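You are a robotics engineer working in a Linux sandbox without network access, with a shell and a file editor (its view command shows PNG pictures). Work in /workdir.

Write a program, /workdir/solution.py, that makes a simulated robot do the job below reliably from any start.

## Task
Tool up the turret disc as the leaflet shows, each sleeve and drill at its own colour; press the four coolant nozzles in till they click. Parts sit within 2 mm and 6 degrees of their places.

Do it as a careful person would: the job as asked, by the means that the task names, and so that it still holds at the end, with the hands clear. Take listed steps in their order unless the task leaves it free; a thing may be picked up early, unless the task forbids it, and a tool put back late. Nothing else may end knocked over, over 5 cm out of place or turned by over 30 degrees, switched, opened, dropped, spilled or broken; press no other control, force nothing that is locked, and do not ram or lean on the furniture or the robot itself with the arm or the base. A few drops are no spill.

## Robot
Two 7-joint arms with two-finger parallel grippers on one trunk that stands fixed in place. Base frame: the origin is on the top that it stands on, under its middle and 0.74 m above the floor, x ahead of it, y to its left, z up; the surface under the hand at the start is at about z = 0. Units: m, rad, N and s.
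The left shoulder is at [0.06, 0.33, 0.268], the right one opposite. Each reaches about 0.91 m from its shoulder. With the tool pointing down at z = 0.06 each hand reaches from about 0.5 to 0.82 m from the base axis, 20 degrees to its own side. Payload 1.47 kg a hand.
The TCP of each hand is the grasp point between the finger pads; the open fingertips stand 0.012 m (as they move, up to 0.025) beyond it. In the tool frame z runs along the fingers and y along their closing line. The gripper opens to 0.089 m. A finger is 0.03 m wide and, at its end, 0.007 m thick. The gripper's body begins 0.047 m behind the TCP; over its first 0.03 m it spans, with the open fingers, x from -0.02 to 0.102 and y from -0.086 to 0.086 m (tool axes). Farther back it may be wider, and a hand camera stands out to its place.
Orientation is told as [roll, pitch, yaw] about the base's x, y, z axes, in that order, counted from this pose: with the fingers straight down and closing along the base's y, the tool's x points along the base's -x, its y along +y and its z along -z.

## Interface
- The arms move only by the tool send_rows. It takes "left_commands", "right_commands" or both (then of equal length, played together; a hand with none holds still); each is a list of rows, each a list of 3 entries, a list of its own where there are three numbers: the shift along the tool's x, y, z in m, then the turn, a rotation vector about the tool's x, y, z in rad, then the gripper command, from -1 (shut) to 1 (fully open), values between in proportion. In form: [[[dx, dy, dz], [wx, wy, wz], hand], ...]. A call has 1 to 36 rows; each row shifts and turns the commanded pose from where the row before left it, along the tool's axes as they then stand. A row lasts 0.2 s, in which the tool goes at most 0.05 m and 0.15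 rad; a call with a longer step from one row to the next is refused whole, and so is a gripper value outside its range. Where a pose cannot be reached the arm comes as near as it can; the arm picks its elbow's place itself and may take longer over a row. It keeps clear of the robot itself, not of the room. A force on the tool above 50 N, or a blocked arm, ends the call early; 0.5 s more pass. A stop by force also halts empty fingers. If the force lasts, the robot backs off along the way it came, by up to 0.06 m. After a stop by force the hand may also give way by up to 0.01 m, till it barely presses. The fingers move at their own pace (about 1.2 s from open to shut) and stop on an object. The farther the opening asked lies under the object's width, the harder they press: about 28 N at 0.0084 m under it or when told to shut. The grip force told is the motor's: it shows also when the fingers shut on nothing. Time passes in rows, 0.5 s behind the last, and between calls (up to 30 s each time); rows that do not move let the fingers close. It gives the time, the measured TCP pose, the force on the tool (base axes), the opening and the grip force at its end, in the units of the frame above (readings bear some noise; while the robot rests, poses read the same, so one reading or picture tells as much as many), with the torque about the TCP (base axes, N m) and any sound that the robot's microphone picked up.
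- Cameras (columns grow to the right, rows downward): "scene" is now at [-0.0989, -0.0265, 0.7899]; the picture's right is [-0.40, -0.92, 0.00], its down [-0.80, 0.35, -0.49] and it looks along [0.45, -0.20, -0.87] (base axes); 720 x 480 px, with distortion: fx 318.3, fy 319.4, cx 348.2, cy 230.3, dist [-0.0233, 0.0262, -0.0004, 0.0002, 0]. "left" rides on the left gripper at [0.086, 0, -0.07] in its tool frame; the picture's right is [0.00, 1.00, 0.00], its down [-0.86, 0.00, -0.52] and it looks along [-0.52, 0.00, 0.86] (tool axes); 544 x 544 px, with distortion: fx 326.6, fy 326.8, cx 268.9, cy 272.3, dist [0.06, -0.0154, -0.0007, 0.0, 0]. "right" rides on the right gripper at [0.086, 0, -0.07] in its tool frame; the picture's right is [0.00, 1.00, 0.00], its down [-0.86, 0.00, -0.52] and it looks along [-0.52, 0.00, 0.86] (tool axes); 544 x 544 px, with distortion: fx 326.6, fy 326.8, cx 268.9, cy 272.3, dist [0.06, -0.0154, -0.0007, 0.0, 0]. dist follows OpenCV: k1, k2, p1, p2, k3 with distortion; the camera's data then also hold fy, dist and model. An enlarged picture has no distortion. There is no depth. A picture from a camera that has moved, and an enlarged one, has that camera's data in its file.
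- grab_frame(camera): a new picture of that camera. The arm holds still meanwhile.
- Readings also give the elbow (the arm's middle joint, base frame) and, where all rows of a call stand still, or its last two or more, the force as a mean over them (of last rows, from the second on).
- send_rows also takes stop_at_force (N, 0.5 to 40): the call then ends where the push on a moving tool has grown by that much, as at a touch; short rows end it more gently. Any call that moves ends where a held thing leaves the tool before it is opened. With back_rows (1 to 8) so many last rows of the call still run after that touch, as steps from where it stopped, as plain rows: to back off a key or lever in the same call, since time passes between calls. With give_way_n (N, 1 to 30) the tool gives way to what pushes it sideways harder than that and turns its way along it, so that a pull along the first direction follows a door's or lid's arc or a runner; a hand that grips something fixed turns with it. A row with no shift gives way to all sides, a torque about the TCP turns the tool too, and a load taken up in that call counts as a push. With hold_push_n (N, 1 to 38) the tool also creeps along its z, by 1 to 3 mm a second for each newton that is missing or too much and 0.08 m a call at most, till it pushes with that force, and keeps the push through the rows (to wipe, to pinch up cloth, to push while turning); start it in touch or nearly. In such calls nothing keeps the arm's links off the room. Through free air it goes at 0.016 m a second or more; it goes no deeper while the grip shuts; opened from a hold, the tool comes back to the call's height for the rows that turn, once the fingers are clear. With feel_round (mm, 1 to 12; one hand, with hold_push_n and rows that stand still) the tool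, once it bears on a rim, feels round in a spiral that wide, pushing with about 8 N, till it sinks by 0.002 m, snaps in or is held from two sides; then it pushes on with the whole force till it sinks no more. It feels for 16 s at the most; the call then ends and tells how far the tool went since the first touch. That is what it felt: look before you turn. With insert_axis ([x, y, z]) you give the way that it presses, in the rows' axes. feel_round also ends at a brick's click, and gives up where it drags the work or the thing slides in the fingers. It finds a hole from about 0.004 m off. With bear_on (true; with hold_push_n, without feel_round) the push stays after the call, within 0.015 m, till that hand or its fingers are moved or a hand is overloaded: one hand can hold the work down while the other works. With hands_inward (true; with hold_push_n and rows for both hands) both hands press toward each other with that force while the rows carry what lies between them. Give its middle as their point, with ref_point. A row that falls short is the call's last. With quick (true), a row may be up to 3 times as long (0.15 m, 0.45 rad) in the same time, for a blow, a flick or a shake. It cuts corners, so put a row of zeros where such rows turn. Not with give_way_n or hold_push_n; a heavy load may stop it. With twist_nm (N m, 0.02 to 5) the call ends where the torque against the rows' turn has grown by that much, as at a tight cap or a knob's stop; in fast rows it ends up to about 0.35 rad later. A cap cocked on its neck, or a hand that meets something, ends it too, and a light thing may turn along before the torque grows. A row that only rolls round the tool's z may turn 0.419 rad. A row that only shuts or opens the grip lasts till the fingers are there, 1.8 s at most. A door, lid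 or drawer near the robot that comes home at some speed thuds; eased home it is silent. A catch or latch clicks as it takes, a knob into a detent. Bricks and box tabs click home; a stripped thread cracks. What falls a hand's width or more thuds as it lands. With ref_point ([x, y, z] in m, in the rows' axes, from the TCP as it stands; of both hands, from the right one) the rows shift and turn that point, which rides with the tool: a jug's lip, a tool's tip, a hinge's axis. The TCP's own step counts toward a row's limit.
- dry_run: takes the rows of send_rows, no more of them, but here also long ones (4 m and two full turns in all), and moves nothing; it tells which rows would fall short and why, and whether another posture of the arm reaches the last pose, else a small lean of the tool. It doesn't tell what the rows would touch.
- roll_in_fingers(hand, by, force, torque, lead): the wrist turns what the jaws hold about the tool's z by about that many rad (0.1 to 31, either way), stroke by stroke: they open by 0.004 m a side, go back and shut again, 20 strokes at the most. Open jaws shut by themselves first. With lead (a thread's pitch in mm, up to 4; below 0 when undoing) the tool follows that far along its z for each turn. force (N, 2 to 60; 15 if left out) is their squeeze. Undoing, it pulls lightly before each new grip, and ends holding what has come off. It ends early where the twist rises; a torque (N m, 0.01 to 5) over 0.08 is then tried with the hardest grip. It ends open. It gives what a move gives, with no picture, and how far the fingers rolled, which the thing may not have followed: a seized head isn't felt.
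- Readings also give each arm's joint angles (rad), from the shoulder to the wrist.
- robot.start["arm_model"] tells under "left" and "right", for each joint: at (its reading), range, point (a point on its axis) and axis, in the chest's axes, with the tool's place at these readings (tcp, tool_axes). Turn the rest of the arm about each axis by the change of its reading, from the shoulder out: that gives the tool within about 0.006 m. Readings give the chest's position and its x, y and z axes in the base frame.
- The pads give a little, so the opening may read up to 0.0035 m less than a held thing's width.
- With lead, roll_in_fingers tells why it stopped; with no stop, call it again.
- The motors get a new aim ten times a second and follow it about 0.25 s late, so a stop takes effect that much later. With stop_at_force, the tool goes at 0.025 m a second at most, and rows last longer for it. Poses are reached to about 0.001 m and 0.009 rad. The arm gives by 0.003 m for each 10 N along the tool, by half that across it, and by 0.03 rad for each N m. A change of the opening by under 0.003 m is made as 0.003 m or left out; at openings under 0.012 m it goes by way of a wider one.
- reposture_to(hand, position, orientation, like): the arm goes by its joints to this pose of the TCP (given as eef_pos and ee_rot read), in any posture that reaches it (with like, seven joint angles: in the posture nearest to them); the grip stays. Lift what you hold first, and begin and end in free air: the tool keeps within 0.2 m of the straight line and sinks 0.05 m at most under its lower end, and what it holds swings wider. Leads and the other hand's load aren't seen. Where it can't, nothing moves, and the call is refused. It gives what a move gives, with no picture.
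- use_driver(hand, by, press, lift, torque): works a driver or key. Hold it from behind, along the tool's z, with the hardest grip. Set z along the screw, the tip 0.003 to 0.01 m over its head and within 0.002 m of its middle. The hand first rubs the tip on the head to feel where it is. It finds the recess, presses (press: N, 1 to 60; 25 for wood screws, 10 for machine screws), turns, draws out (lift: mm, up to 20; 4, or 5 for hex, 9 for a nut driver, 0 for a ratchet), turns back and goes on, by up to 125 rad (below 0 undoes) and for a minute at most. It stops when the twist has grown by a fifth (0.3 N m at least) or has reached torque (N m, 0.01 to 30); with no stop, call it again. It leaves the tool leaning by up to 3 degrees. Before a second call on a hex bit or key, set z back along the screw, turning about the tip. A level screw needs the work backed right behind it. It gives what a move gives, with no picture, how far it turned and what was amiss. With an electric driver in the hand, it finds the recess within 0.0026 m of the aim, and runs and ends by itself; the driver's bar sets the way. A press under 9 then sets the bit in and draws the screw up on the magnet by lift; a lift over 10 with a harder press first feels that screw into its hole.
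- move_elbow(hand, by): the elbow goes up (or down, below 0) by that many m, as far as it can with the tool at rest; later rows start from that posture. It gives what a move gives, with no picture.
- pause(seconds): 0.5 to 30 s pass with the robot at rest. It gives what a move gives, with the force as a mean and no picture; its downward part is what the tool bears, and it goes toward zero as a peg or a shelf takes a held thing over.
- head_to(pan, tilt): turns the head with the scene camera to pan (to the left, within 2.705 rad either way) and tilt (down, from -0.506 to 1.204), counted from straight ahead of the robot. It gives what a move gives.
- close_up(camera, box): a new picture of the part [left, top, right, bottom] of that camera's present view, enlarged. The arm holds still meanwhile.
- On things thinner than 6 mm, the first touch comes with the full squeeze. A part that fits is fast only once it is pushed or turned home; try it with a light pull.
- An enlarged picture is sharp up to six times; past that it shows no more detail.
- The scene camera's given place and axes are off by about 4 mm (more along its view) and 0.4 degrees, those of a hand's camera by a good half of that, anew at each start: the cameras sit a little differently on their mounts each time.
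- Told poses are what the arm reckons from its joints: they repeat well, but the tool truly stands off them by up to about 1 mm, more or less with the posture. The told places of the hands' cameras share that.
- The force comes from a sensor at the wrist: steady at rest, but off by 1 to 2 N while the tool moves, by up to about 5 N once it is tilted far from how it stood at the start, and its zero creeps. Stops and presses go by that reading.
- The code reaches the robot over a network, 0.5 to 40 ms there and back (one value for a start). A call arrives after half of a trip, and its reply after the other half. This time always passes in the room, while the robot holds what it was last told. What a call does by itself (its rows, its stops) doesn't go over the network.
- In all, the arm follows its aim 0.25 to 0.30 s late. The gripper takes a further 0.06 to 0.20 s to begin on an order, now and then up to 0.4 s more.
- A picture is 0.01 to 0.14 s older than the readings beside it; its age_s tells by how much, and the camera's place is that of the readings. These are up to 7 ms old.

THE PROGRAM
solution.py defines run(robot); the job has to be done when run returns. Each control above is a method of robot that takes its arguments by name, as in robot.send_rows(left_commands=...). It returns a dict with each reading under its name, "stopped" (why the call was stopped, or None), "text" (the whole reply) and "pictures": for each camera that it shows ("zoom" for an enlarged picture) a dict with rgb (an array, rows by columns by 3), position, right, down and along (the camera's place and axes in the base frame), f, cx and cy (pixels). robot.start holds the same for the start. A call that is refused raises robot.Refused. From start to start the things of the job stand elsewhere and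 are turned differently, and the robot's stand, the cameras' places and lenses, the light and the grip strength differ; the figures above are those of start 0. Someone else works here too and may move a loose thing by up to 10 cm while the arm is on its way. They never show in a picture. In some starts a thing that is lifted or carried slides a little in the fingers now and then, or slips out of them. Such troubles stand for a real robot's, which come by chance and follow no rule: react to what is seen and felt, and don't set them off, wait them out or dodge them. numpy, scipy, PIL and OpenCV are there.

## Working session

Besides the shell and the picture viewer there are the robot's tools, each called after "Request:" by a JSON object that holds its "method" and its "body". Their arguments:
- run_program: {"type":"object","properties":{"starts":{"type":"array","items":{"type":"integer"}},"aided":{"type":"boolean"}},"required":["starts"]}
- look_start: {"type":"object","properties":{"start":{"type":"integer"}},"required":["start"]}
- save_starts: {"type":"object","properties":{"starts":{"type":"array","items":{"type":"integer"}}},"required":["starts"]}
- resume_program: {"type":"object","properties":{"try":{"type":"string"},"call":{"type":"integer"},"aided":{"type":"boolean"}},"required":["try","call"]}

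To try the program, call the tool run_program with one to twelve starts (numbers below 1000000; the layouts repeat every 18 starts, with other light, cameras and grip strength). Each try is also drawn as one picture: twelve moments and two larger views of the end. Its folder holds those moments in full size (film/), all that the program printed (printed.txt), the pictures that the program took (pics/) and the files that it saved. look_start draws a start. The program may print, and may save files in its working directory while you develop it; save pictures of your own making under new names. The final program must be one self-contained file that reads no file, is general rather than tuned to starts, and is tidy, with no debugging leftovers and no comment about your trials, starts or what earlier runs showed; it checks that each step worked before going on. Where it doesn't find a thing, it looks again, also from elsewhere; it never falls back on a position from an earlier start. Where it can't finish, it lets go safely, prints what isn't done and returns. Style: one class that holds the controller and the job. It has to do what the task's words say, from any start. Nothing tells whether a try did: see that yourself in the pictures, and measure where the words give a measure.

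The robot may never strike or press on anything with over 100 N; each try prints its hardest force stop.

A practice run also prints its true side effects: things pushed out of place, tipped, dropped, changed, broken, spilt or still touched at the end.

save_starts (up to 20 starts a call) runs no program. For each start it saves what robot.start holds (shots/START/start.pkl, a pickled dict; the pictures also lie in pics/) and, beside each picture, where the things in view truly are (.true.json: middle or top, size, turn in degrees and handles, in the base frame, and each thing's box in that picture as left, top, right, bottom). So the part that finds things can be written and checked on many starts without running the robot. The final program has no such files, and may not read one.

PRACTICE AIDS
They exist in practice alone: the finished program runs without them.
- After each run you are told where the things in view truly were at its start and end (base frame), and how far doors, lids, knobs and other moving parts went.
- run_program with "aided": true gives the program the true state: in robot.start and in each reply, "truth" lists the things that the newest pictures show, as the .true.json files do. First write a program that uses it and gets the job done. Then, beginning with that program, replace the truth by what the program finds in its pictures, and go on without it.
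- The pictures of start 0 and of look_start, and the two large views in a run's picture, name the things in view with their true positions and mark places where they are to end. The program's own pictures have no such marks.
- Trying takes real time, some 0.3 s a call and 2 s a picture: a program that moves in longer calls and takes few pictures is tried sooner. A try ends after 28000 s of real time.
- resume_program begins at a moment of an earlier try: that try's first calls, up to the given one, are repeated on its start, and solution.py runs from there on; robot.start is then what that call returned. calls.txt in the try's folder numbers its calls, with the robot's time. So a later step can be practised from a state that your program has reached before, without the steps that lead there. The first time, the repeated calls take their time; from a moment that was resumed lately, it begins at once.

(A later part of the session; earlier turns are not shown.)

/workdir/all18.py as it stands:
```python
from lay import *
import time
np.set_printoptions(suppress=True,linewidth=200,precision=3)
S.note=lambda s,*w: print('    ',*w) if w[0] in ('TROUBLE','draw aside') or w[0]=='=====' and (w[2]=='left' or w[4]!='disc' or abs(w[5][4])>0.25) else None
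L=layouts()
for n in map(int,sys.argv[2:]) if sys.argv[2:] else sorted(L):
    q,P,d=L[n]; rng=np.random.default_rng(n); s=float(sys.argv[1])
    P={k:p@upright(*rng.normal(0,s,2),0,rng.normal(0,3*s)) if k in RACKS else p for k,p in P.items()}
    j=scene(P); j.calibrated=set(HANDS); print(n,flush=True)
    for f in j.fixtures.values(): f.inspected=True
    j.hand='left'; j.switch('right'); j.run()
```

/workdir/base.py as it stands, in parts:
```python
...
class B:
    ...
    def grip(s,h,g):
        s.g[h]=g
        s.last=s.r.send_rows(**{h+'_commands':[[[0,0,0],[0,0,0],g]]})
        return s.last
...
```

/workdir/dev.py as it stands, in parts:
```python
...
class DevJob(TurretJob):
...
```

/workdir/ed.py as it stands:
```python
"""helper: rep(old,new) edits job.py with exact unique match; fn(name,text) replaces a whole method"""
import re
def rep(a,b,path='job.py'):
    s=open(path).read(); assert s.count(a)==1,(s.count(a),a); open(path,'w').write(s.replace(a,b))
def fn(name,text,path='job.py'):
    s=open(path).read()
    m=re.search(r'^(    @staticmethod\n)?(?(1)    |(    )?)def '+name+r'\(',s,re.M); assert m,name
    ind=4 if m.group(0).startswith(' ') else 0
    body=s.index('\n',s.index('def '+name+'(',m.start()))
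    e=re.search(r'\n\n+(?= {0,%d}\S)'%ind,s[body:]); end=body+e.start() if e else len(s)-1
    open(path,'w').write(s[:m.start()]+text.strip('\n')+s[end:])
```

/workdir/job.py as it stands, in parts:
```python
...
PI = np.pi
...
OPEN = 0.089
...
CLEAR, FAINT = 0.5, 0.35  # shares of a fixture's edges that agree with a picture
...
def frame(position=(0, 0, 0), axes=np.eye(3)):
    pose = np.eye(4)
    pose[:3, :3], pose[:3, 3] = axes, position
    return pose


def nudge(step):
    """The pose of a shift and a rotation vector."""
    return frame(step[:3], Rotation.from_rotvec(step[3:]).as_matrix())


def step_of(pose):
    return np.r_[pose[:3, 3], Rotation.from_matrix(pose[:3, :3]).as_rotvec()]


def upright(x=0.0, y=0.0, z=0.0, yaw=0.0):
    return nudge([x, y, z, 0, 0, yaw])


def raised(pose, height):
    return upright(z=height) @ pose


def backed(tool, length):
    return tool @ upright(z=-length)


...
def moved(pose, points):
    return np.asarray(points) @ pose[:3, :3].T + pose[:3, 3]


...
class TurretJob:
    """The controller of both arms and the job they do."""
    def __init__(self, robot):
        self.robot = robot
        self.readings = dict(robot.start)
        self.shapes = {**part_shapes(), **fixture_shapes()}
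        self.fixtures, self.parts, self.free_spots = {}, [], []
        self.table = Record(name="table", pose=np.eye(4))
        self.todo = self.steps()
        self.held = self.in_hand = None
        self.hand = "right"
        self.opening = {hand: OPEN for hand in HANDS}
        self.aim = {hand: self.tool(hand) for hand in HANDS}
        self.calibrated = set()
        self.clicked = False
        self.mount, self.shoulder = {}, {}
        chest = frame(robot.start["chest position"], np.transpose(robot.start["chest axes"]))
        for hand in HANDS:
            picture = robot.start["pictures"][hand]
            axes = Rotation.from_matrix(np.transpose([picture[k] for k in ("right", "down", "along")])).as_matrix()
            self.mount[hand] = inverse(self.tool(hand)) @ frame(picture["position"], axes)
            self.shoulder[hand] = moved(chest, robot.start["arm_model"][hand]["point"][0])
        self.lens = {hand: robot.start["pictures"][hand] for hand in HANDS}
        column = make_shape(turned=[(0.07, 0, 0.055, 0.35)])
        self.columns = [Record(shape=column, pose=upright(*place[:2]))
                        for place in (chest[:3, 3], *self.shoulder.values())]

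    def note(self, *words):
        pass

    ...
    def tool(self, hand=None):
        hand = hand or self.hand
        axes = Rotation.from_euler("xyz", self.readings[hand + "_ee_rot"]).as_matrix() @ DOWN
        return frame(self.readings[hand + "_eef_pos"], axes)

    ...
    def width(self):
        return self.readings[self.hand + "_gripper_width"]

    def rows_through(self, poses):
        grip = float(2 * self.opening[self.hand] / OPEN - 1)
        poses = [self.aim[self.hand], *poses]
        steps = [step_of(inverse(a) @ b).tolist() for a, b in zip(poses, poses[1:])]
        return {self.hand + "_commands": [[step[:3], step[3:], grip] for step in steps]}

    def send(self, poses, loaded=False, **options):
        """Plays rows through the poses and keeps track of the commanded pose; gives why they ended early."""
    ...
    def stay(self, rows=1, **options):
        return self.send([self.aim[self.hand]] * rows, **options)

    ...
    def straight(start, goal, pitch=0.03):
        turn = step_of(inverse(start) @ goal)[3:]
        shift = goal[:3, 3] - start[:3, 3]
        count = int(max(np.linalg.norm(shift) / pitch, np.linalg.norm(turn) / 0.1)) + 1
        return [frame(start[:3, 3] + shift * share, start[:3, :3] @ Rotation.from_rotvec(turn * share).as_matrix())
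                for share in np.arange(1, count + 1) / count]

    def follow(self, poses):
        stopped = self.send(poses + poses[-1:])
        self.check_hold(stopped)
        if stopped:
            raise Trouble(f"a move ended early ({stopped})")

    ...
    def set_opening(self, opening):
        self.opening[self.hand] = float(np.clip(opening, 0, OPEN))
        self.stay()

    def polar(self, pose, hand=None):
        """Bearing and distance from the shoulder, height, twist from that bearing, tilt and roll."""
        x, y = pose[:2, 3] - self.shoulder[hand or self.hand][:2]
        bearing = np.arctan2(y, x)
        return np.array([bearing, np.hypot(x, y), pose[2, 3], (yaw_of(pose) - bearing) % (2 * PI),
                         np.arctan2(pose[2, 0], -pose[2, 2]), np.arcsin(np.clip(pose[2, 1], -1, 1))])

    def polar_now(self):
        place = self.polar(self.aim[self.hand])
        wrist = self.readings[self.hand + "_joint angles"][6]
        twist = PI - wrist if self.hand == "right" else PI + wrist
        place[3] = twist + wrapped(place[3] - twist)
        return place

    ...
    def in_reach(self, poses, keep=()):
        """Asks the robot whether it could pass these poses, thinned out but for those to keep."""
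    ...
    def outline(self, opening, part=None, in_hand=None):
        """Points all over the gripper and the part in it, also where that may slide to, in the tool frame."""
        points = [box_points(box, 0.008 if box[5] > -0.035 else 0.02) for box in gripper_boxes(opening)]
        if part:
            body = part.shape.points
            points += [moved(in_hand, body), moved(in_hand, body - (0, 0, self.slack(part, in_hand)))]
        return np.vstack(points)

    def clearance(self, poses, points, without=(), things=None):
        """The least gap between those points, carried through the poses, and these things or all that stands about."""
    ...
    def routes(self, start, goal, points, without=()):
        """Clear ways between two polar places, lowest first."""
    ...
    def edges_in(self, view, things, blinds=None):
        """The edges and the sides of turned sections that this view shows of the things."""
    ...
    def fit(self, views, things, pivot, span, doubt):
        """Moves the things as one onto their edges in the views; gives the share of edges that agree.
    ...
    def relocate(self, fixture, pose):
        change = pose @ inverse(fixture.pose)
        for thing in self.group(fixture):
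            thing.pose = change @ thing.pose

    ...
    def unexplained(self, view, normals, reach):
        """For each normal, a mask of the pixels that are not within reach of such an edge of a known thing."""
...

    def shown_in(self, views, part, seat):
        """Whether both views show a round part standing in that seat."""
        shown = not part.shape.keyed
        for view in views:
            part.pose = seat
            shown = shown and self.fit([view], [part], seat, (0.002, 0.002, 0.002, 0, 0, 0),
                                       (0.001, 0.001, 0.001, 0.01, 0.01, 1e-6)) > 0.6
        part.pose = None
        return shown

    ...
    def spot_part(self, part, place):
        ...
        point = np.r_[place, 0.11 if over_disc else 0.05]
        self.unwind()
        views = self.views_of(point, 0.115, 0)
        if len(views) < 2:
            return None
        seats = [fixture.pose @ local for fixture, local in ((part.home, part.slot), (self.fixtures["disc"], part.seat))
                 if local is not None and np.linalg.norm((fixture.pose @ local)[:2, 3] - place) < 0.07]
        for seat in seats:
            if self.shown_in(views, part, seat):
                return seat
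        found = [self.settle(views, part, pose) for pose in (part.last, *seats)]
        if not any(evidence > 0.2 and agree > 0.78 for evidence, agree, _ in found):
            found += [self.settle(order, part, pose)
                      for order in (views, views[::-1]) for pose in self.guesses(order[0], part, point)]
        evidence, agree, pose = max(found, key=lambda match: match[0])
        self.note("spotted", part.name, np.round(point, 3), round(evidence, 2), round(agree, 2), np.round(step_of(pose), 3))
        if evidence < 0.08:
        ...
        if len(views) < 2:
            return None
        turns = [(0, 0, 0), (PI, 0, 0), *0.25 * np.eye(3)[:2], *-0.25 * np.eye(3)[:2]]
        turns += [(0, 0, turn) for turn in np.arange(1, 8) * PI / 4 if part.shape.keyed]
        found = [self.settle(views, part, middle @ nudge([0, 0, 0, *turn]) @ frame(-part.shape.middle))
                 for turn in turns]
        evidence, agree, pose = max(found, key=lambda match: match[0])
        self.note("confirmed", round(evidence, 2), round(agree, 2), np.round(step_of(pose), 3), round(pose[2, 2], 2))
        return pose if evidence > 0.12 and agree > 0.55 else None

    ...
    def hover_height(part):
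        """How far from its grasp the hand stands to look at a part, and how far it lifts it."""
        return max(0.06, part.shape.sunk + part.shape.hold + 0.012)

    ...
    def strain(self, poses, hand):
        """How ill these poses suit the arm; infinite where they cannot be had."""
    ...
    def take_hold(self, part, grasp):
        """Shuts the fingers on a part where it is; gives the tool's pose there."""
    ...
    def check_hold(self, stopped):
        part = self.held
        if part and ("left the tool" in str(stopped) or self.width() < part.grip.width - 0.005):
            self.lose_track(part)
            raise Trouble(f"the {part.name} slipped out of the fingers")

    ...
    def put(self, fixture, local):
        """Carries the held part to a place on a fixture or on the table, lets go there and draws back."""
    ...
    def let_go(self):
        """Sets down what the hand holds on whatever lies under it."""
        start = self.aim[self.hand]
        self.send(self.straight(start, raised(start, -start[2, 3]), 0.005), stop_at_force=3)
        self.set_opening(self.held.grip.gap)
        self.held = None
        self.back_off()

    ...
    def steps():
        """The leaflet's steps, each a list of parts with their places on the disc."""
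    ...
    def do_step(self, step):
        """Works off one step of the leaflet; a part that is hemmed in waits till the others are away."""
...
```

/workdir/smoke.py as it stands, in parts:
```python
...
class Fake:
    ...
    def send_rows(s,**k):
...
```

```bash
cd /workdir; cat v/f1.txt | tail -7 | cut -c1-170; python3 - <<'EOF'
from ed import *
fn('settle','''    def rests(self, part):
        """Whether a loose part, at its pose, touches something and is inside nothing."""
        shape, rim = part.shape, part.shape.sunk - part.shape.stem
        cores = np.array([solid.mean(0) for solid in shape.solids])
        return (self.clearance([part.pose], cores[cores[:, 2] > rim], [part]) > -0.001
                and self.clearance([part.pose], shape.corners[shape.corners[:, 2] >= rim], [part]) > -0.004
                and self.clearance([part.pose], shape.corners, [part]) < 0.004)

    def settle(self, views, part, pose):
        """Fits a loose part from a guess made in the first view; gives the evidence, the agreement and the pose."""
        part.pose, shape = pose, part.shape
        along = Rotation.align_vectors([moved(pose, shape.middle) - views[0].eye[:3, 3]], [(0, 0, 1)])[0].as_matrix()
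        for seen, span in ((views[:1], (0.002, 0.002, 0.02, 0.15, 0.15, 0.1)),
                           (views, (0.001, 0.001, 0.03, 0.1, 0.1, 0))):
            pivot = frame(moved(part.pose, shape.middle), along)
            agree = self.fit(seen, [part], pivot, span, (0.003, 0.003, 0.03, 0.2, 0.2, 0.2))
            if agree < 0.3:
                break
        shown = sum(len(self.edges_in(view, [part])) for view in views) / len(views) / len(shape.edges)
        pose, rests = part.pose, self.rests(part)
        if rests and agree > 0.4:
            agree = np.mean([self.agreement(view, part, pose) for view in views])
        part.pose = None
        return (agree - 0.35) * shown * rests, agree, pose
''')
fn('shown_in','''    def agreement(self, view, part, pose):
        """How well a view shows a lost part at a pose, give or take what the camera's place may be off."""
        part.pose = pose
        agree = self.fit([view], [part], frame(moved(pose, part.shape.middle)), (0.0015, 0.0015, 0.0015, 0, 0, 0),
                         (0.001, 0.001, 0.001, 0.005, 0.005, 0.005))
        part.pose = None
        return agree
''')
rep('''            if self.shown_in(views, part, seat):''','''            if not part.shape.keyed and all(self.agreement(view, part, seat) > 0.6 for view in views):''')
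EOF
(python3 t_find.py runs/032_start0/search_0{49,55}.pkl runs/032_start0/search_{091,099}.pkl runs/029_start9/search_{022,052,064,081,130}.pkl runs/031_start6/search_{079,089}.pkl > v/f1.txt 2>&1 &) ; python3 t_find.py runs/029_start2/search_{022,067,080,153}.pkl runs/029_start5/search_{077,222}.pkl runs/031_start4/search_{239,243}.pkl 2>&1 | cut -c1-170; sleep 120; cut -c1-170 v/f1.txt
```

```text
029_start9/050 gold holder spot -0.00/0.15 [ 0.364 -0.012  0.131] old None diff None t 61
029_start9/052 gold holder spot 0.28/0.82 [ 0.226 -0.011  0.039] old None diff None t 57
029_start9/054 gold holder spot -0.00/0.29 [ 0.348 -0.009  0.094] old None diff None t 53
029_start9/056 gold holder spot 0.17/0.61 [0.288 0.145 0.024] old None diff None t 63
029_start9/058 gold holder spot -0.00/0.21 [ 0.354 -0.014  0.103] old None diff None t 49
029_start9/060 gold holder spot -0.00/0.00 [ 0.349 -0.006  0.096] old None diff None t 55
029_start9/064 gold holder spot 0.15/0.56 conf 0.17/0.58 [0.287 0.148 0.024] old [0.287 0.148 0.024] diff (np.float64(0.1), np.float64(1.0)) t 64
029_start2/022 nozzle spot 0.40/0.80 conf 0.47/0.88 [ 0.328 -0.644  0.036] old [ 0.328 -0.644  0.035] diff (np.float64(0.1), np.float64(1.0)) t 32
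029_start2/067 black holder spot 0.42/0.91 conf 0.37/0.86 [ 0.181 -0.505  0.024] old [ 0.181 -0.504  0.024] diff (np.float64(0.4), np.float64(1.0)) t 97
029_start2/080 boring holder spot 0.25/0.77 conf 0.20/0.69 [ 0.319 -0.055  0.036] old None diff None t 98
029_start2/153 boring holder spot 0.19/0.71 conf 0.21/0.76 [ 0.32  -0.055  0.035] old [ 0.32  -0.055  0.036] diff (np.float64(0.3), np.float64(1.0)) t 92
029_start5/077 gold holder spot 0.26/0.85 conf 0.28/0.86 [ 0.365 -0.052  0.064] old [ 0.365 -0.052  0.064] diff (np.float64(0.2), np.float64(1.0)) t 19
029_start5/222 blue sleeve spot 0.40/0.86 conf 0.45/0.91 [ 0.345 -0.569  0.04 ] old [ 0.345 -0.569  0.041] diff (np.float64(0.0), np.float64(1.0)) t 36
031_start4/239 red drill  None old None diff None t 0
031_start4/243 red drill  None old [0.436 0.118 0.008] diff (np.float64(11.1), np.float64(0.92)) t 0
032_start0/049 nozzle spot 0.42/0.82 [ 0.299 -0.529  0.045] old None diff None t 49
032_start0/055 nozzle spot 0.39/0.79 [ 0.299 -0.529  0.045] old None diff None t 48
032_start0/091 nozzle spot 0.07/0.42 [ 0.52  -0.408  0.071] old None diff None t 25
032_start0/099 nozzle spot 0.14/0.50 conf -0.00/0.22 [ 0.532 -0.32   0.077] old None diff None t 32
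029_start9/022 nozzle spot 0.41/0.81 conf 0.44/0.85 [ 0.27  -0.651  0.035] old [ 0.27  -0.651  0.036] diff (np.float64(0.1), np.float64(1.0)) t 5
029_start9/052 gold holder spot -0.00/0.22 [ 0.286 -0.005  0.078] old None diff None t 81
029_start9/064 gold holder spot 0.14/0.55 conf 0.33/0.80 [0.287 0.148 0.024] old [0.287 0.148 0.024] diff (np.float64(0.1), np.float64(1.0)) t 96
029_start9/081 boring holder spot 0.21/0.72 conf 0.24/0.75 [ 0.409 -0.068  0.037] old [ 0.408 -0.068  0.035] diff (np.float64(0.3), np.float64(1.0)) t 59
029_start9/130 red drill spot 0.48/0.85 conf 0.34/0.79 [0.417 0.167 0.039] old [0.417 0.167 0.04 ] diff (np.float64(0.0), np.float64(1.0)) t 26
031_start6/079 gold holder spot 0.11/0.51 conf 0.14/0.55 [ 0.409 -0.005  0.053] old None diff None t 70

029_start9/077 boring holder spot -0.00/0.09 [0.415 0.004 0.111] old None diff None t 76
029_start9/081 boring holder spot 0.18/0.67 conf 0.21/0.69 [ 0.409 -0.068  0.037] old [ 0.408 -0.068  0.035] diff (np.float64(0.3), np.float64(1.0)) t 96
029_start9/089 boring holder spot 0.36/0.82 conf 0.27/0.71 [0.307 0.014 0.06 ] old [0.306 0.014 0.06 ] diff (np.float64(0.1), np.float64(1.0)) t 88
029_start9/115 red sleeve spot 0.35/0.80 conf 0.38/0.83 [ 0.356 -0.577  0.049] old [ 0.356 -0.577  0.05 ] diff (np.float64(0.0), np.float64(1.0)) t 6
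029_start9/130 red drill spot 0.44/0.81 conf 0.28/0.71 [0.417 0.167 0.039] old [0.417 0.167 0.04 ] diff (np.float64(0.0), np.float64(1.0)) t 39
```

```bash
cd /workdir; python3 - <<'EOF'
from ed import *
rep("return pose if evidence > 0.12 and agree > 0.55 else None","return pose if evidence > 0.12 and agree > 0.6 else None")
EOF
cat > tail_y.py <<'EOF'

# ---- practice only: lets parts fall and shifts the belief of racks, to try the recovery
P_FOOL, P_NEAR, P_CARRY = 0.15, 0.15, 0.3
def _take(self, part, grasp):
    rng = self.rng
    if part.on is part.home and not hasattr(part, 'fate'):
        part.fate = rng.choice(['fool', 'near', 'carry', ''], p=[P_FOOL, P_NEAR, P_CARRY, 1 - P_FOOL - P_NEAR - P_CARRY])
        if part.fate == 'fool':
            a, d = rng.uniform(0, 2 * PI), rng.uniform(0.01, 0.1)
            if rng.random() < 0.4: a = PI / 2 * rng.choice([-1, 1])
            pose = part.home.pose @ upright(d * np.cos(a), d * np.sin(a), 0, rng.normal(0, 0.15) * (rng.random() < 0.5))
            hover = backed(pose @ inverse(part.home.pose) @ part.pose @ grasp, self.hover_height(part))
            if self.clearance([hover], self.outline(part.grip.gap)) > 0.005 and self.strain(hover, self.hand) < np.inf:
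                self.note("FOOL", part.name, np.round(step_of(inverse(part.home.pose) @ pose), 3))
                self.relocate(part.home, pose)
    return TurretJob.take_hold(self, part, grasp)
def _pick(self, part, grasp):
    rng = self.rng
    take = self.take_hold(part, grasp); self.held, part.on = part, None
    if getattr(part, 'fate', '') != 'near':
        return self.follow(self.straight(take, raised(take, 0.04), 0.008) + [raised(take, self.hover_height(part))])
    part.fate = ''
    lift = max(part.shape.stem, 0.026 * ("drill" in part.name))
    a, d = rng.uniform(0, 2 * PI), rng.uniform(0.002, 0.008)
    goal = upright(d * np.cos(a), d * np.sin(a), lift + rng.uniform(0.004, 0.035)) @ take @ nudge([0, 0, 0, *rng.normal(0, 0.05, 2), 0])
    self.follow(self.straight(take, raised(take, lift + 0.003), 0.008) + self.straight(raised(take, lift + 0.003), goal))
    self.set_opening(part.grip.width + 0.015); self.stay(2)
    self.opening[self.hand] = 0
    self.send(self.straight(goal, raised(goal, 0.04), 0.04))
    self.in_hand = inverse(self.tool()) @ goal @ self.in_hand
    self.check_hold("left the tool")
def _put(self, fixture, local):
    part = self.held
    if getattr(part, 'fate', '') == 'carry':
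        part.fate = ''
        goal = raised(fixture.pose @ local @ inverse(self.in_hand), self.hover_height(part))
        poses = next(self.routes(self.polar_now(), self.polar(goal), self.outline(self.width(), part, self.in_hand)), None)
        if poses and self.in_reach(poses):
            k = self.rng.integers(1, len(poses)); poses = poses + [poses[-1]] * 3
            rows = self.rows_through(poses[:k + 3][:36]); rows = rows[self.hand + '_commands']
            for row in rows[-3:]: row[2] = float(2 * (part.grip.width + 0.02) / OPEN - 1)
            self.readings = self.robot.send_rows(**{self.hand + '_commands': rows}); self.aim[self.hand] = self.tool()
            self.set_opening(part.grip.width + 0.02)
            self.check_hold("left the tool")
    return TurretJob.put(self, fixture, local)
def _step(self, step):
    while step:
        try:
            TurretJob.do_step(self, step)
        except Lost as lost:
            self.note("LOST", lost); print("LOST", lost)
            if self.held: self.let_go()
            name, local = step.pop(0)
            bad = [p for p in self.parts if p.pose is None] or [p for p in self.parts if p.name == name and p.on is None]
            for p in bad: p.name = 'junk'
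            self.parts = [p for p in self.parts if p.pose is not None]
            if name == 'boring holder' or 'sleeve' in name:
                for s in self.todo:
                    if s is not step: s[:] = [x for x in s if np.abs(x[1][:2, 3] - local[:2, 3]).max() > 0.001]
def _steps(self):
    self.rng = np.random.default_rng(int(self.robot.start['pictures']['right']['rgb'].astype(int).sum()))
    return TurretJob.steps()
_print = print
def print(*a, **k):
    if k or not str(a[0]).startswith(('Trying', 'DROP')): _print(*a, **k)
DevJob.take_hold, DevJob.pick, DevJob.put, DevJob.do_step, DevJob.steps = _take, _pick, _put, _step, _steps
EOF
python3 all18.py 0.002 5 2>&1 | tail -3; ./build tail_y.py
```

```text
5
```

Request:
{"method": "run_program", "body": {"starts": [6,11,14,16], "aided": true}}

```text
start 6: the program ran to its end; ended at 7065 s after 2642 calls; force stops 0; side effects: none; picture: runs/033_start6/film.png
truly, at the start (base frame, m): black roughing holder middle [0.304, -0.407, 0.035], turned -111.0 degrees; gold threading holder middle [0.353, 0.001, 0.035], turned 101.0 degrees; boring holder middle [0.295, -0.025, 0.041], turned 101.0 degrees; boring holder middle [0.417, -0.002, 0.041], turned 101.0 degrees; boring holder middle [0.25, -0.373, 0.041], turned -111.0 degrees; boring holder middle [0.366, -0.417, 0.041], turned -111.0 degrees; green reducing sleeve middle [0.25, -0.585, 0.023], turned -119.0 degrees; red reducing sleeve middle [0.299, -0.612, 0.023], turned -119.0 degrees; spotting drill middle [0.361, 0.122, 0.049], turned -93.0 degrees; yellow reducing sleeve middle [0.348, -0.64, 0.023], turned -119.0 degrees; core drill middle [0.417, 0.119, 0.054], turned -93.0 degrees; blue reducing sleeve middle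 [0.201, -0.558, 0.023], turned -119.0 degrees; stub drill middle [0.473, 0.115, 0.059], turned -93.0 degrees; coolant nozzle middle [0.177, -0.601, 0.038], turned -119.0 degrees; coolant nozzle middle [0.226, -0.629, 0.038], turned -119.0 degrees; coolant nozzle middle [0.275, -0.656, 0.038], turned -119.0 degrees
truly, at the end (base frame, m): black roughing holder middle [0.135, 0.108, 0.029], turned 150.0 degrees; silver finishing holder middle [0.35, -0.332, 0.065], turned -90.0 degrees; gold threading holder middle [0.33, 0.003, 0.075], turned 145.0 degrees; orange blanking stopper middle [0.442, -0.22, 0.067], turned -89.0 degrees; boring holder middle [0.283, -0.153, 0.071], turned 135.0 degrees; boring holder middle [0.283, -0.287, 0.071], turned -137.0 degrees; boring holder middle [0.156, -0.437, 0.023], turned 89.0 degrees; boring holder middle [0.417, -0.153, 0.071], turned 45.0 degrees; green reducing sleeve middle [0.415, -0.155, 0.101], turned -47.0 degrees; machine reamer middle [0.415, -0.155, 0.137], turned -107.0 degrees; spotting drill middle [0.425, 0.076, 0.005], turned -93.0 degrees; yellow reducing sleeve middle [0.285, -0.155, 0.101], turned -35.0 degrees; core drill middle [0.285, -0.154, 0.128], turned -134.0 degrees; blue reducing sleeve middle [0.201, -0.558, 0.023], turned -119.0 degrees; stub drill middle [0.473, 0.115, 0.059], turned -93.0 degrees; coolant nozzle middle [0.313, -0.257, 0.088], turned -33.0 degrees
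LOST the gold holder could not be mounted
LOST the black holder could not be mounted
LOST the boring holder could not be mounted
LOST neither hand can move the red drill

start 11: the program ran to its end; ended at 4009 s after 1519 calls; force stops 0; side effects: none; picture: runs/033_start11/film.png
truly, at the start (base frame, m): black roughing holder middle [0.255, -0.455, 0.035], turned -99.0 degrees; gold threading holder middle [0.284, -0.003, 0.035], turned 89.0 degrees; boring holder middle [0.221, -0.018, 0.041], turned 89.0 degrees; boring holder middle [0.345, -0.019, 0.041], turned 89.0 degrees; boring holder middle [0.196, -0.432, 0.041], turned -99.0 degrees; boring holder middle [0.318, -0.452, 0.041], turned -99.0 degrees; green reducing sleeve middle [0.299, -0.607, 0.023], turned -79.0 degrees; red reducing sleeve middle [0.354, -0.597, 0.023], turned -79.0 degrees; spotting drill middle [0.357, 0.147, 0.049], turned -55.0 degrees; yellow reducing sleeve middle [0.409, -0.586, 0.023], turned -79.0 degrees; core drill middle [0.403, 0.179, 0.054], turned -55.0 degrees; blue reducing sleeve middle [0.244, -0.617, 0.023], turned -79.0 degrees; stub drill middle [0.449, 0.211, 0.059], turned -55.0 degrees; coolant nozzle middle [0.253, -0.666, 0.038], turned -79.0 degrees; coolant nozzle middle [0.308, -0.656, 0.038], turned -79.0 degrees; coolant nozzle middle [0.363, -0.646, 0.038], turned -79.0 degrees
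truly, at the end (base frame, m): black roughing holder middle [0.242, -0.22, 0.065], turned -180.0 degrees; silver finishing holder middle [0.35, -0.332, 0.065], turned -90.0 degrees; gold threading holder middle [0.351, -0.11, 0.065], turned 88.0 degrees; orange blanking stopper middle [0.442, -0.22, 0.066], turned 70.0 degrees; boring holder middle [0.283, -0.153, 0.071], turned 135.0 degrees; boring holder middle [0.515, 0.01, 0.023], turned 166.0 degrees; boring holder middle [0.417, -0.287, 0.071], turned -44.0 degrees; boring holder middle [0.417, -0.153, 0.071], turned 45.0 degrees; green reducing sleeve middle [0.415, -0.155, 0.101], turned -7.0 degrees; machine reamer middle [0.415, -0.155, 0.137], turned -38.0 degrees; spotting drill middle [0.356, 0.147, 0.049], turned -55.0 degrees; core drill middle [0.285, -0.155, 0.128], turned -68.0 degrees; blue reducing sleeve middle [0.415, -0.286, 0.101], turned -15.0 degrees; stub drill middle [0.523, -0.276, 0.006], turned 173.0 degrees; coolant nozzle middle [0.388, -0.258, 0.088], turned -11.0 degrees; sleeve block middle [0.331, -0.626, 0.014], turned -80.0 degrees
LOST the nozzle is nowhere to be seen
LOST the boring holder could not be mounted

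start 14: the program ran to its end; ended at 8156 s after 3036 calls; force stops 0; side effects: none; picture: runs/033_start14/film.png
truly, at the start (base frame, m): black roughing holder middle [0.343, -0.418, 0.035], turned -72.0 degrees; silver finishing holder middle [0.286, -0.042, 0.035], turned 104.0 degrees; gold threading holder middle [0.407, -0.013, 0.035], turned 104.0 degrees; orange blanking stopper middle [0.456, -0.364, 0.036], turned -72.0 degrees; boring holder middle [0.35, -0.043, 0.041], turned 104.0 degrees; boring holder middle [0.47, -0.012, 0.041], turned 104.0 degrees; boring holder middle [0.28, -0.425, 0.041], turned -72.0 degrees; boring holder middle [0.398, -0.386, 0.041], turned -72.0 degrees; green reducing sleeve middle [0.258, -0.532, 0.023], turned -95.0 degrees; machine reamer middle [0.318, 0.118, 0.063], turned -94.0 degrees; red reducing sleeve middle [0.314, -0.537, 0.023], turned -95.0 degrees; spotting drill middle [0.374, 0.114, 0.049], turned -94.0 degrees; yellow reducing sleeve middle [0.37, -0.542, 0.023], turned -95.0 degrees; core drill middle [0.43, 0.11, 0.054], turned -94.0 degrees; blue reducing sleeve middle [0.202, -0.527, 0.023], turned -95.0 degrees; stub drill middle [0.486, 0.106, 0.059], turned -94.0 degrees
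truly, at the end (base frame, m): black roughing holder middle [0.194, -0.407, 0.029], turned 3.0 degrees; silver finishing holder middle [0.238, -0.22, 0.065], turned -180.0 degrees; gold threading holder middle [0.406, 0.057, 0.029], turned 178.0 degrees; orange blanking stopper middle [0.442, -0.22, 0.066], turned -90.0 degrees; boring holder middle [0.283, -0.153, 0.071], turned 135.0 degrees; boring holder middle [0.176, -0.36, 0.03], turned -89.0 degrees; boring holder middle [0.417, -0.287, 0.071], turned -45.0 degrees; boring holder middle [0.417, -0.153, 0.071], turned 46.0 degrees; green reducing sleeve middle [0.415, -0.155, 0.101], turned -16.0 degrees; machine reamer middle [0.415, -0.155, 0.137], turned -105.0 degrees; spotting drill middle [0.374, 0.116, 0.049], turned -93.0 degrees; core drill middle [0.285, -0.155, 0.128], turned -105.0 degrees; stub drill middle [0.664, 0.11, 0.006], turned 11.0 degrees; coolant nozzle middle [0.387, -0.183, 0.088], turned -51.0 degrees; sleeve block middle [0.284, -0.558, 0.014], turned -95.0 degrees
LOST the gold holder is nowhere to be seen
LOST the silver holder could not be mounted
LOST the boring holder is nowhere to be seen
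LOST neither hand can move the blue drill

start 16: the program ran to its end; ended at 1624 s after 948 calls; force stops 0; side effects: none; picture: runs/033_start16/film.png
truly, at the start (base frame, m): black roughing holder middle [0.293, -0.457, 0.035], turned -89.0 degrees; silver finishing holder middle [0.246, 0.013, 0.035], turned 88.0 degrees; gold threading holder middle [0.37, 0.007, 0.035], turned 88.0 degrees; boring holder middle [0.308, -0.006, 0.041], turned 88.0 degrees; boring holder middle [0.432, -0.01, 0.041], turned 88.0 degrees; boring holder middle [0.231, -0.445, 0.041], turned -89.0 degrees; boring holder middle [0.355, -0.443, 0.041], turned -89.0 degrees; green reducing sleeve middle [0.251, -0.608, 0.023], turned -58.0 degrees; machine reamer middle [0.307, 0.135, 0.063], turned -96.0 degrees; red reducing sleeve middle [0.298, -0.579, 0.023], turned -58.0 degrees; spotting drill middle [0.363, 0.129, 0.049], turned -96.0 degrees; yellow reducing sleeve middle [0.346, -0.55, 0.023], turned -58.0 degrees; core drill middle [0.419, 0.124, 0.054], turned -96.0 degrees; blue reducing sleeve middle [0.203, -0.638, 0.023], turned -58.0 degrees; stub drill middle [0.474, 0.118, 0.059], turned -96.0 degrees; coolant nozzle middle [0.229, -0.68, 0.038], turned -58.0 degrees
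truly, at the end (base frame, m): black roughing holder middle [0.242, -0.22, 0.065], turned 180.0 degrees; silver finishing holder middle [0.35, -0.332, 0.065], turned -90.0 degrees; gold threading holder middle [0.35, -0.11, 0.065], turned 90.0 degrees; orange blanking stopper middle [0.442, -0.22, 0.066], turned -94.0 degrees; boring holder middle [0.283, -0.153, 0.071], turned 135.0 degrees; boring holder middle [0.283, -0.287, 0.071], turned -136.0 degrees; boring holder middle [0.417, -0.287, 0.071], turned -45.0 degrees; boring holder middle [0.417, -0.153, 0.071], turned 46.0 degrees; green reducing sleeve middle [0.416, -0.155, 0.101], turned 15.0 degrees; machine reamer middle [0.416, -0.155, 0.137], turned -124.0 degrees; spotting drill middle [0.285, -0.285, 0.123], turned -160.0 degrees; core drill middle [0.285, -0.154, 0.128], turned -105.0 degrees; blue reducing sleeve middle [0.415, -0.285, 0.101], turned 16.0 degrees; stub drill middle [0.415, -0.285, 0.133], turned -149.0 degrees; coolant nozzle middle [0.387, -0.257, 0.088], turned 16.0 degrees; coolant nozzle middle [0.388, -0.183, 0.088], turned 7.0 degrees
LOST neither hand can move the nozzle
```

```bash
cd /workdir; cat > story.py <<'EOF'
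"""short story of a run: falls, finds, plans and troubles"""
import sys,re,glob
for a in sys.argv[1:]:
  for d in sorted(glob.glob(f'runs/{a}*')):
    print('##',d); out=[]; n=0
    def flush():
        global out
        if any(not x.startswith(('>','ok')) for x in out):
            s=[]
            for x in out:
                if s and s[-1][0]==x: s[-1][1]+=1
                else: s.append([x,1])
            print(' ',' '.join(x+(f'*{k}' if k>1 else '') for x,k in s)[:int(__import__('os').environ.get('W',420))])
        out=[]
    name=None
    for l in open(d+'/log.txt'):
        m=re.match(r'\[(\d+)s c(\d+) v(\d+)\] (.*)',l)
        if not m: continue
        t,c,v,x=m.groups()
        if x.startswith('====='):
            g=re.match(r'===== (.*) (left|right) to (.*?) \[.*\] (\d) ([\d.]+)',x)
            if not out: out.append(f'>{g[1]}@c{c}')
            out.append(f'>{g[2][0].upper()}{g[4]}')
        elif x.startswith('DROP'): out.append('DROP')
        elif x.startswith('FOOL'): out.append('FOOL')
        elif x.startswith('spotted'): out.append('s')
        elif x.startswith('confirmed'):
            w=x.split(); ok=float(w[1])>0.12 and float(w[2])>0.6
            if out and out[-1]=='s': out.pop()
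            out.append(f'found(v{v},up{w[-1]})' if ok else 's')
        elif x.startswith('TROUBLE'):
            if 'slipped' not in x: out.append('T:'+next((k for k in ('get hold','not where','sit right','go in','too far','ended early','clear way','every grasp') if k in x),x[8:50]).replace(' ','_'))
        elif x.startswith('LOST'): out.append('LOST'); flush()
        elif x.startswith('sits'): out.append('ok')
        if x.startswith('=====') and len(out)>2 and out[-2]=='ok':
            out.pop(); flush(); out=[f'>{g[1]}@c{c}',f'>{g[2][0].upper()}{g[4]}']
    flush()
EOF
python3 story.py 033
```

```text
## runs/033_start11
  >nozzle@c82 >R0 DROP s*3 found(v29,up-0.01) >R1 >R0 ok
  >nozzle@c226 >R0 DROP s*42 LOST
  >stopper@c578 >R0 FOOL T:not_where >R0 ok
  >silver holder@c658 >R0 FOOL T:not_where found(v174,up1.0) >R0 ok
  >boring holder@c718 >R0 DROP s*19 found(v228,up0.0) >R1 T:not_where >R1 T:not_where >R1 T:not_where >R1 T:not_where >R1 T:not_where >R1 T:not_where >R1 T:not_where >R1 T:not_where >R1 T:not_where >R1 T:not_where >R1 T:not_where >R1 T:not_where >R1 T:not_where >R1 T:not_where >R1 T:ended_early LOST
  >boring holder@c1032 >R0 DROP found(v293,up1.0) >R0 ok
  >yellow sleeve@c1123 >R0 DROP found(v316,up-1.0) >R3 found(v321,up0.22) >R1 >R0 ok
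  >green sleeve@c1244 >R0 DROP found(v351,up1.0) >R0 ok
  >yellow drill@c1298 >R0 FOOL T:not_where >R0 ok
  >blue drill@c1333 >R0 DROP >R0 ok
  >green drill@c1354 >R0 DROP s*3 found(v393,up-0.02) >R2 found(v398,up0.02) >R1 >R0 ok*2
## runs/033_start14
  >nozzle@c53 >R0 FOOL T:not_where >R0 ok
  >nozzle@c106 >R0 DROP found(v35,up1.0) >R0 ok
  >nozzle@c207 >R0 FOOL T:not_where >R0 ok
  >gold holder@c286 >R0 DROP s*58 LOST
  >silver holder@c746 >L0 FOOL T:not_where T:the_gold_carrier_could_not_be_measured*15 LOST
  >black holder@c2009 >R0 DROP s*4 found(v927,up1.0) >R0 ok
  >boring holder@c2083 >R0 T:not_where found(v960,up1.0) >R0 DROP s*40 LOST
  >boring holder@c2507 >L0 FOOL T:not_where found(v1067,up1.0) >R0 ok
  >blue drill@c2621 >R0 DROP s*33 found(v1205,up0.01) >L0 ok*2 LOST
## runs/033_start16
  >nozzle@c46 >R0 DROP found(v20,up-0.0) >R0 DROP found(v28,up-0.0) >R1 >R0 ok
  >nozzle@c200 >R0 DROP found(v55,up-0.0) >R2 found(v63,up-0.01) >R1 >R0 ok LOST
  >stopper@c340 >R0 FOOL T:not_where >R0 ok
  >gold holder@c388 >R0 FOOL T:not_where s found(v99,up1.0) >R0 ok
  >boring holder@c492 >R0 DROP s found(v125,up0.54) >R1 found(v137,up1.0) >R0 ok
  >red drill@c692 >R0 DROP found(v176,up1.0) >R0 ok*2
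  >blue drill@c803 >R0 FOOL T:not_where s >R0 ok
  >green drill@c873 >R0 DROP found(v215,up1.0) >R0 ok*3
## runs/033_start6
  >nozzle@c51 >R0 FOOL T:not_where >R0 ok
  >nozzle@c105 >R0 DROP >R0 ok
  >nozzle@c162 >R0 FOOL T:not_where >R0 ok
  >stopper@c255 >R0 FOOL T:get_hold found(v58,up1.0) >R0 ok
  >gold holder@c316 >R0 DROP s*5 found(v87,up-0.0) >R1 T:too_far >R2 found(v97,up-1.0) >R2 found(v105,up-0.0) >R1 T:too_far >R2 found(v118,up-0.01) >R1 T:too_far >R2 found(v131,up-0.01) >R1 T:too_far >R2 found(v144,up-0.0) >R1 T:too_far >R2 found(v157,up-0.0) >R1 T:too_far >R1 T:too_far >R2 found(v172,up-0.0) >R1 T:too_far LOST
  >black holder@c752 >R0 DROP s*3 found(v195,up-1.0) >R3 found(v200,up-1.0) >R3 found(v205,up-1.0) >R3 found(v210,up-1.0) >R3 found(v215,up-1.0) >R3 found(v220,up-1.0) >R3 found(v225,up-1.0) >R3 found(v230,up-1.0) >R3 found(v235,up-1.0) >R3 found(v240,up-1.0) >R3 found(v245,up-1.0) >R3 found(v250,up-1.0) >R3 found(v255,up-1.0) >R3 found(v260,up-1.0) >R3 found(v265,up-1.0) >R3 LOST
  >boring holder@c1899 >L0 DROP s*5 found(v294,up-0.0) >L2 s*11 found(v328,up0.0) >R2 found(v336,up0.37) >R1 T:too_far >R0 ok
  >boring holder@c2300 >R1 found(v353,up1.0) >L0 ok
  >boring holder@c2362 >L0 DROP T:ended_early*15 LOST
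  >boring holder@c2389 >L0 DROP found(v366,up1.0) >R0 ok
  >yellow sleeve@c2455 >R0 FOOL T:not_where >R0 ok
  >red drill@c2505 >R0 DROP found(v399,up0.9) >L0 ok
  >green drill@c2579 >L0 FOOL T:not_where >L0 ok LOST
```

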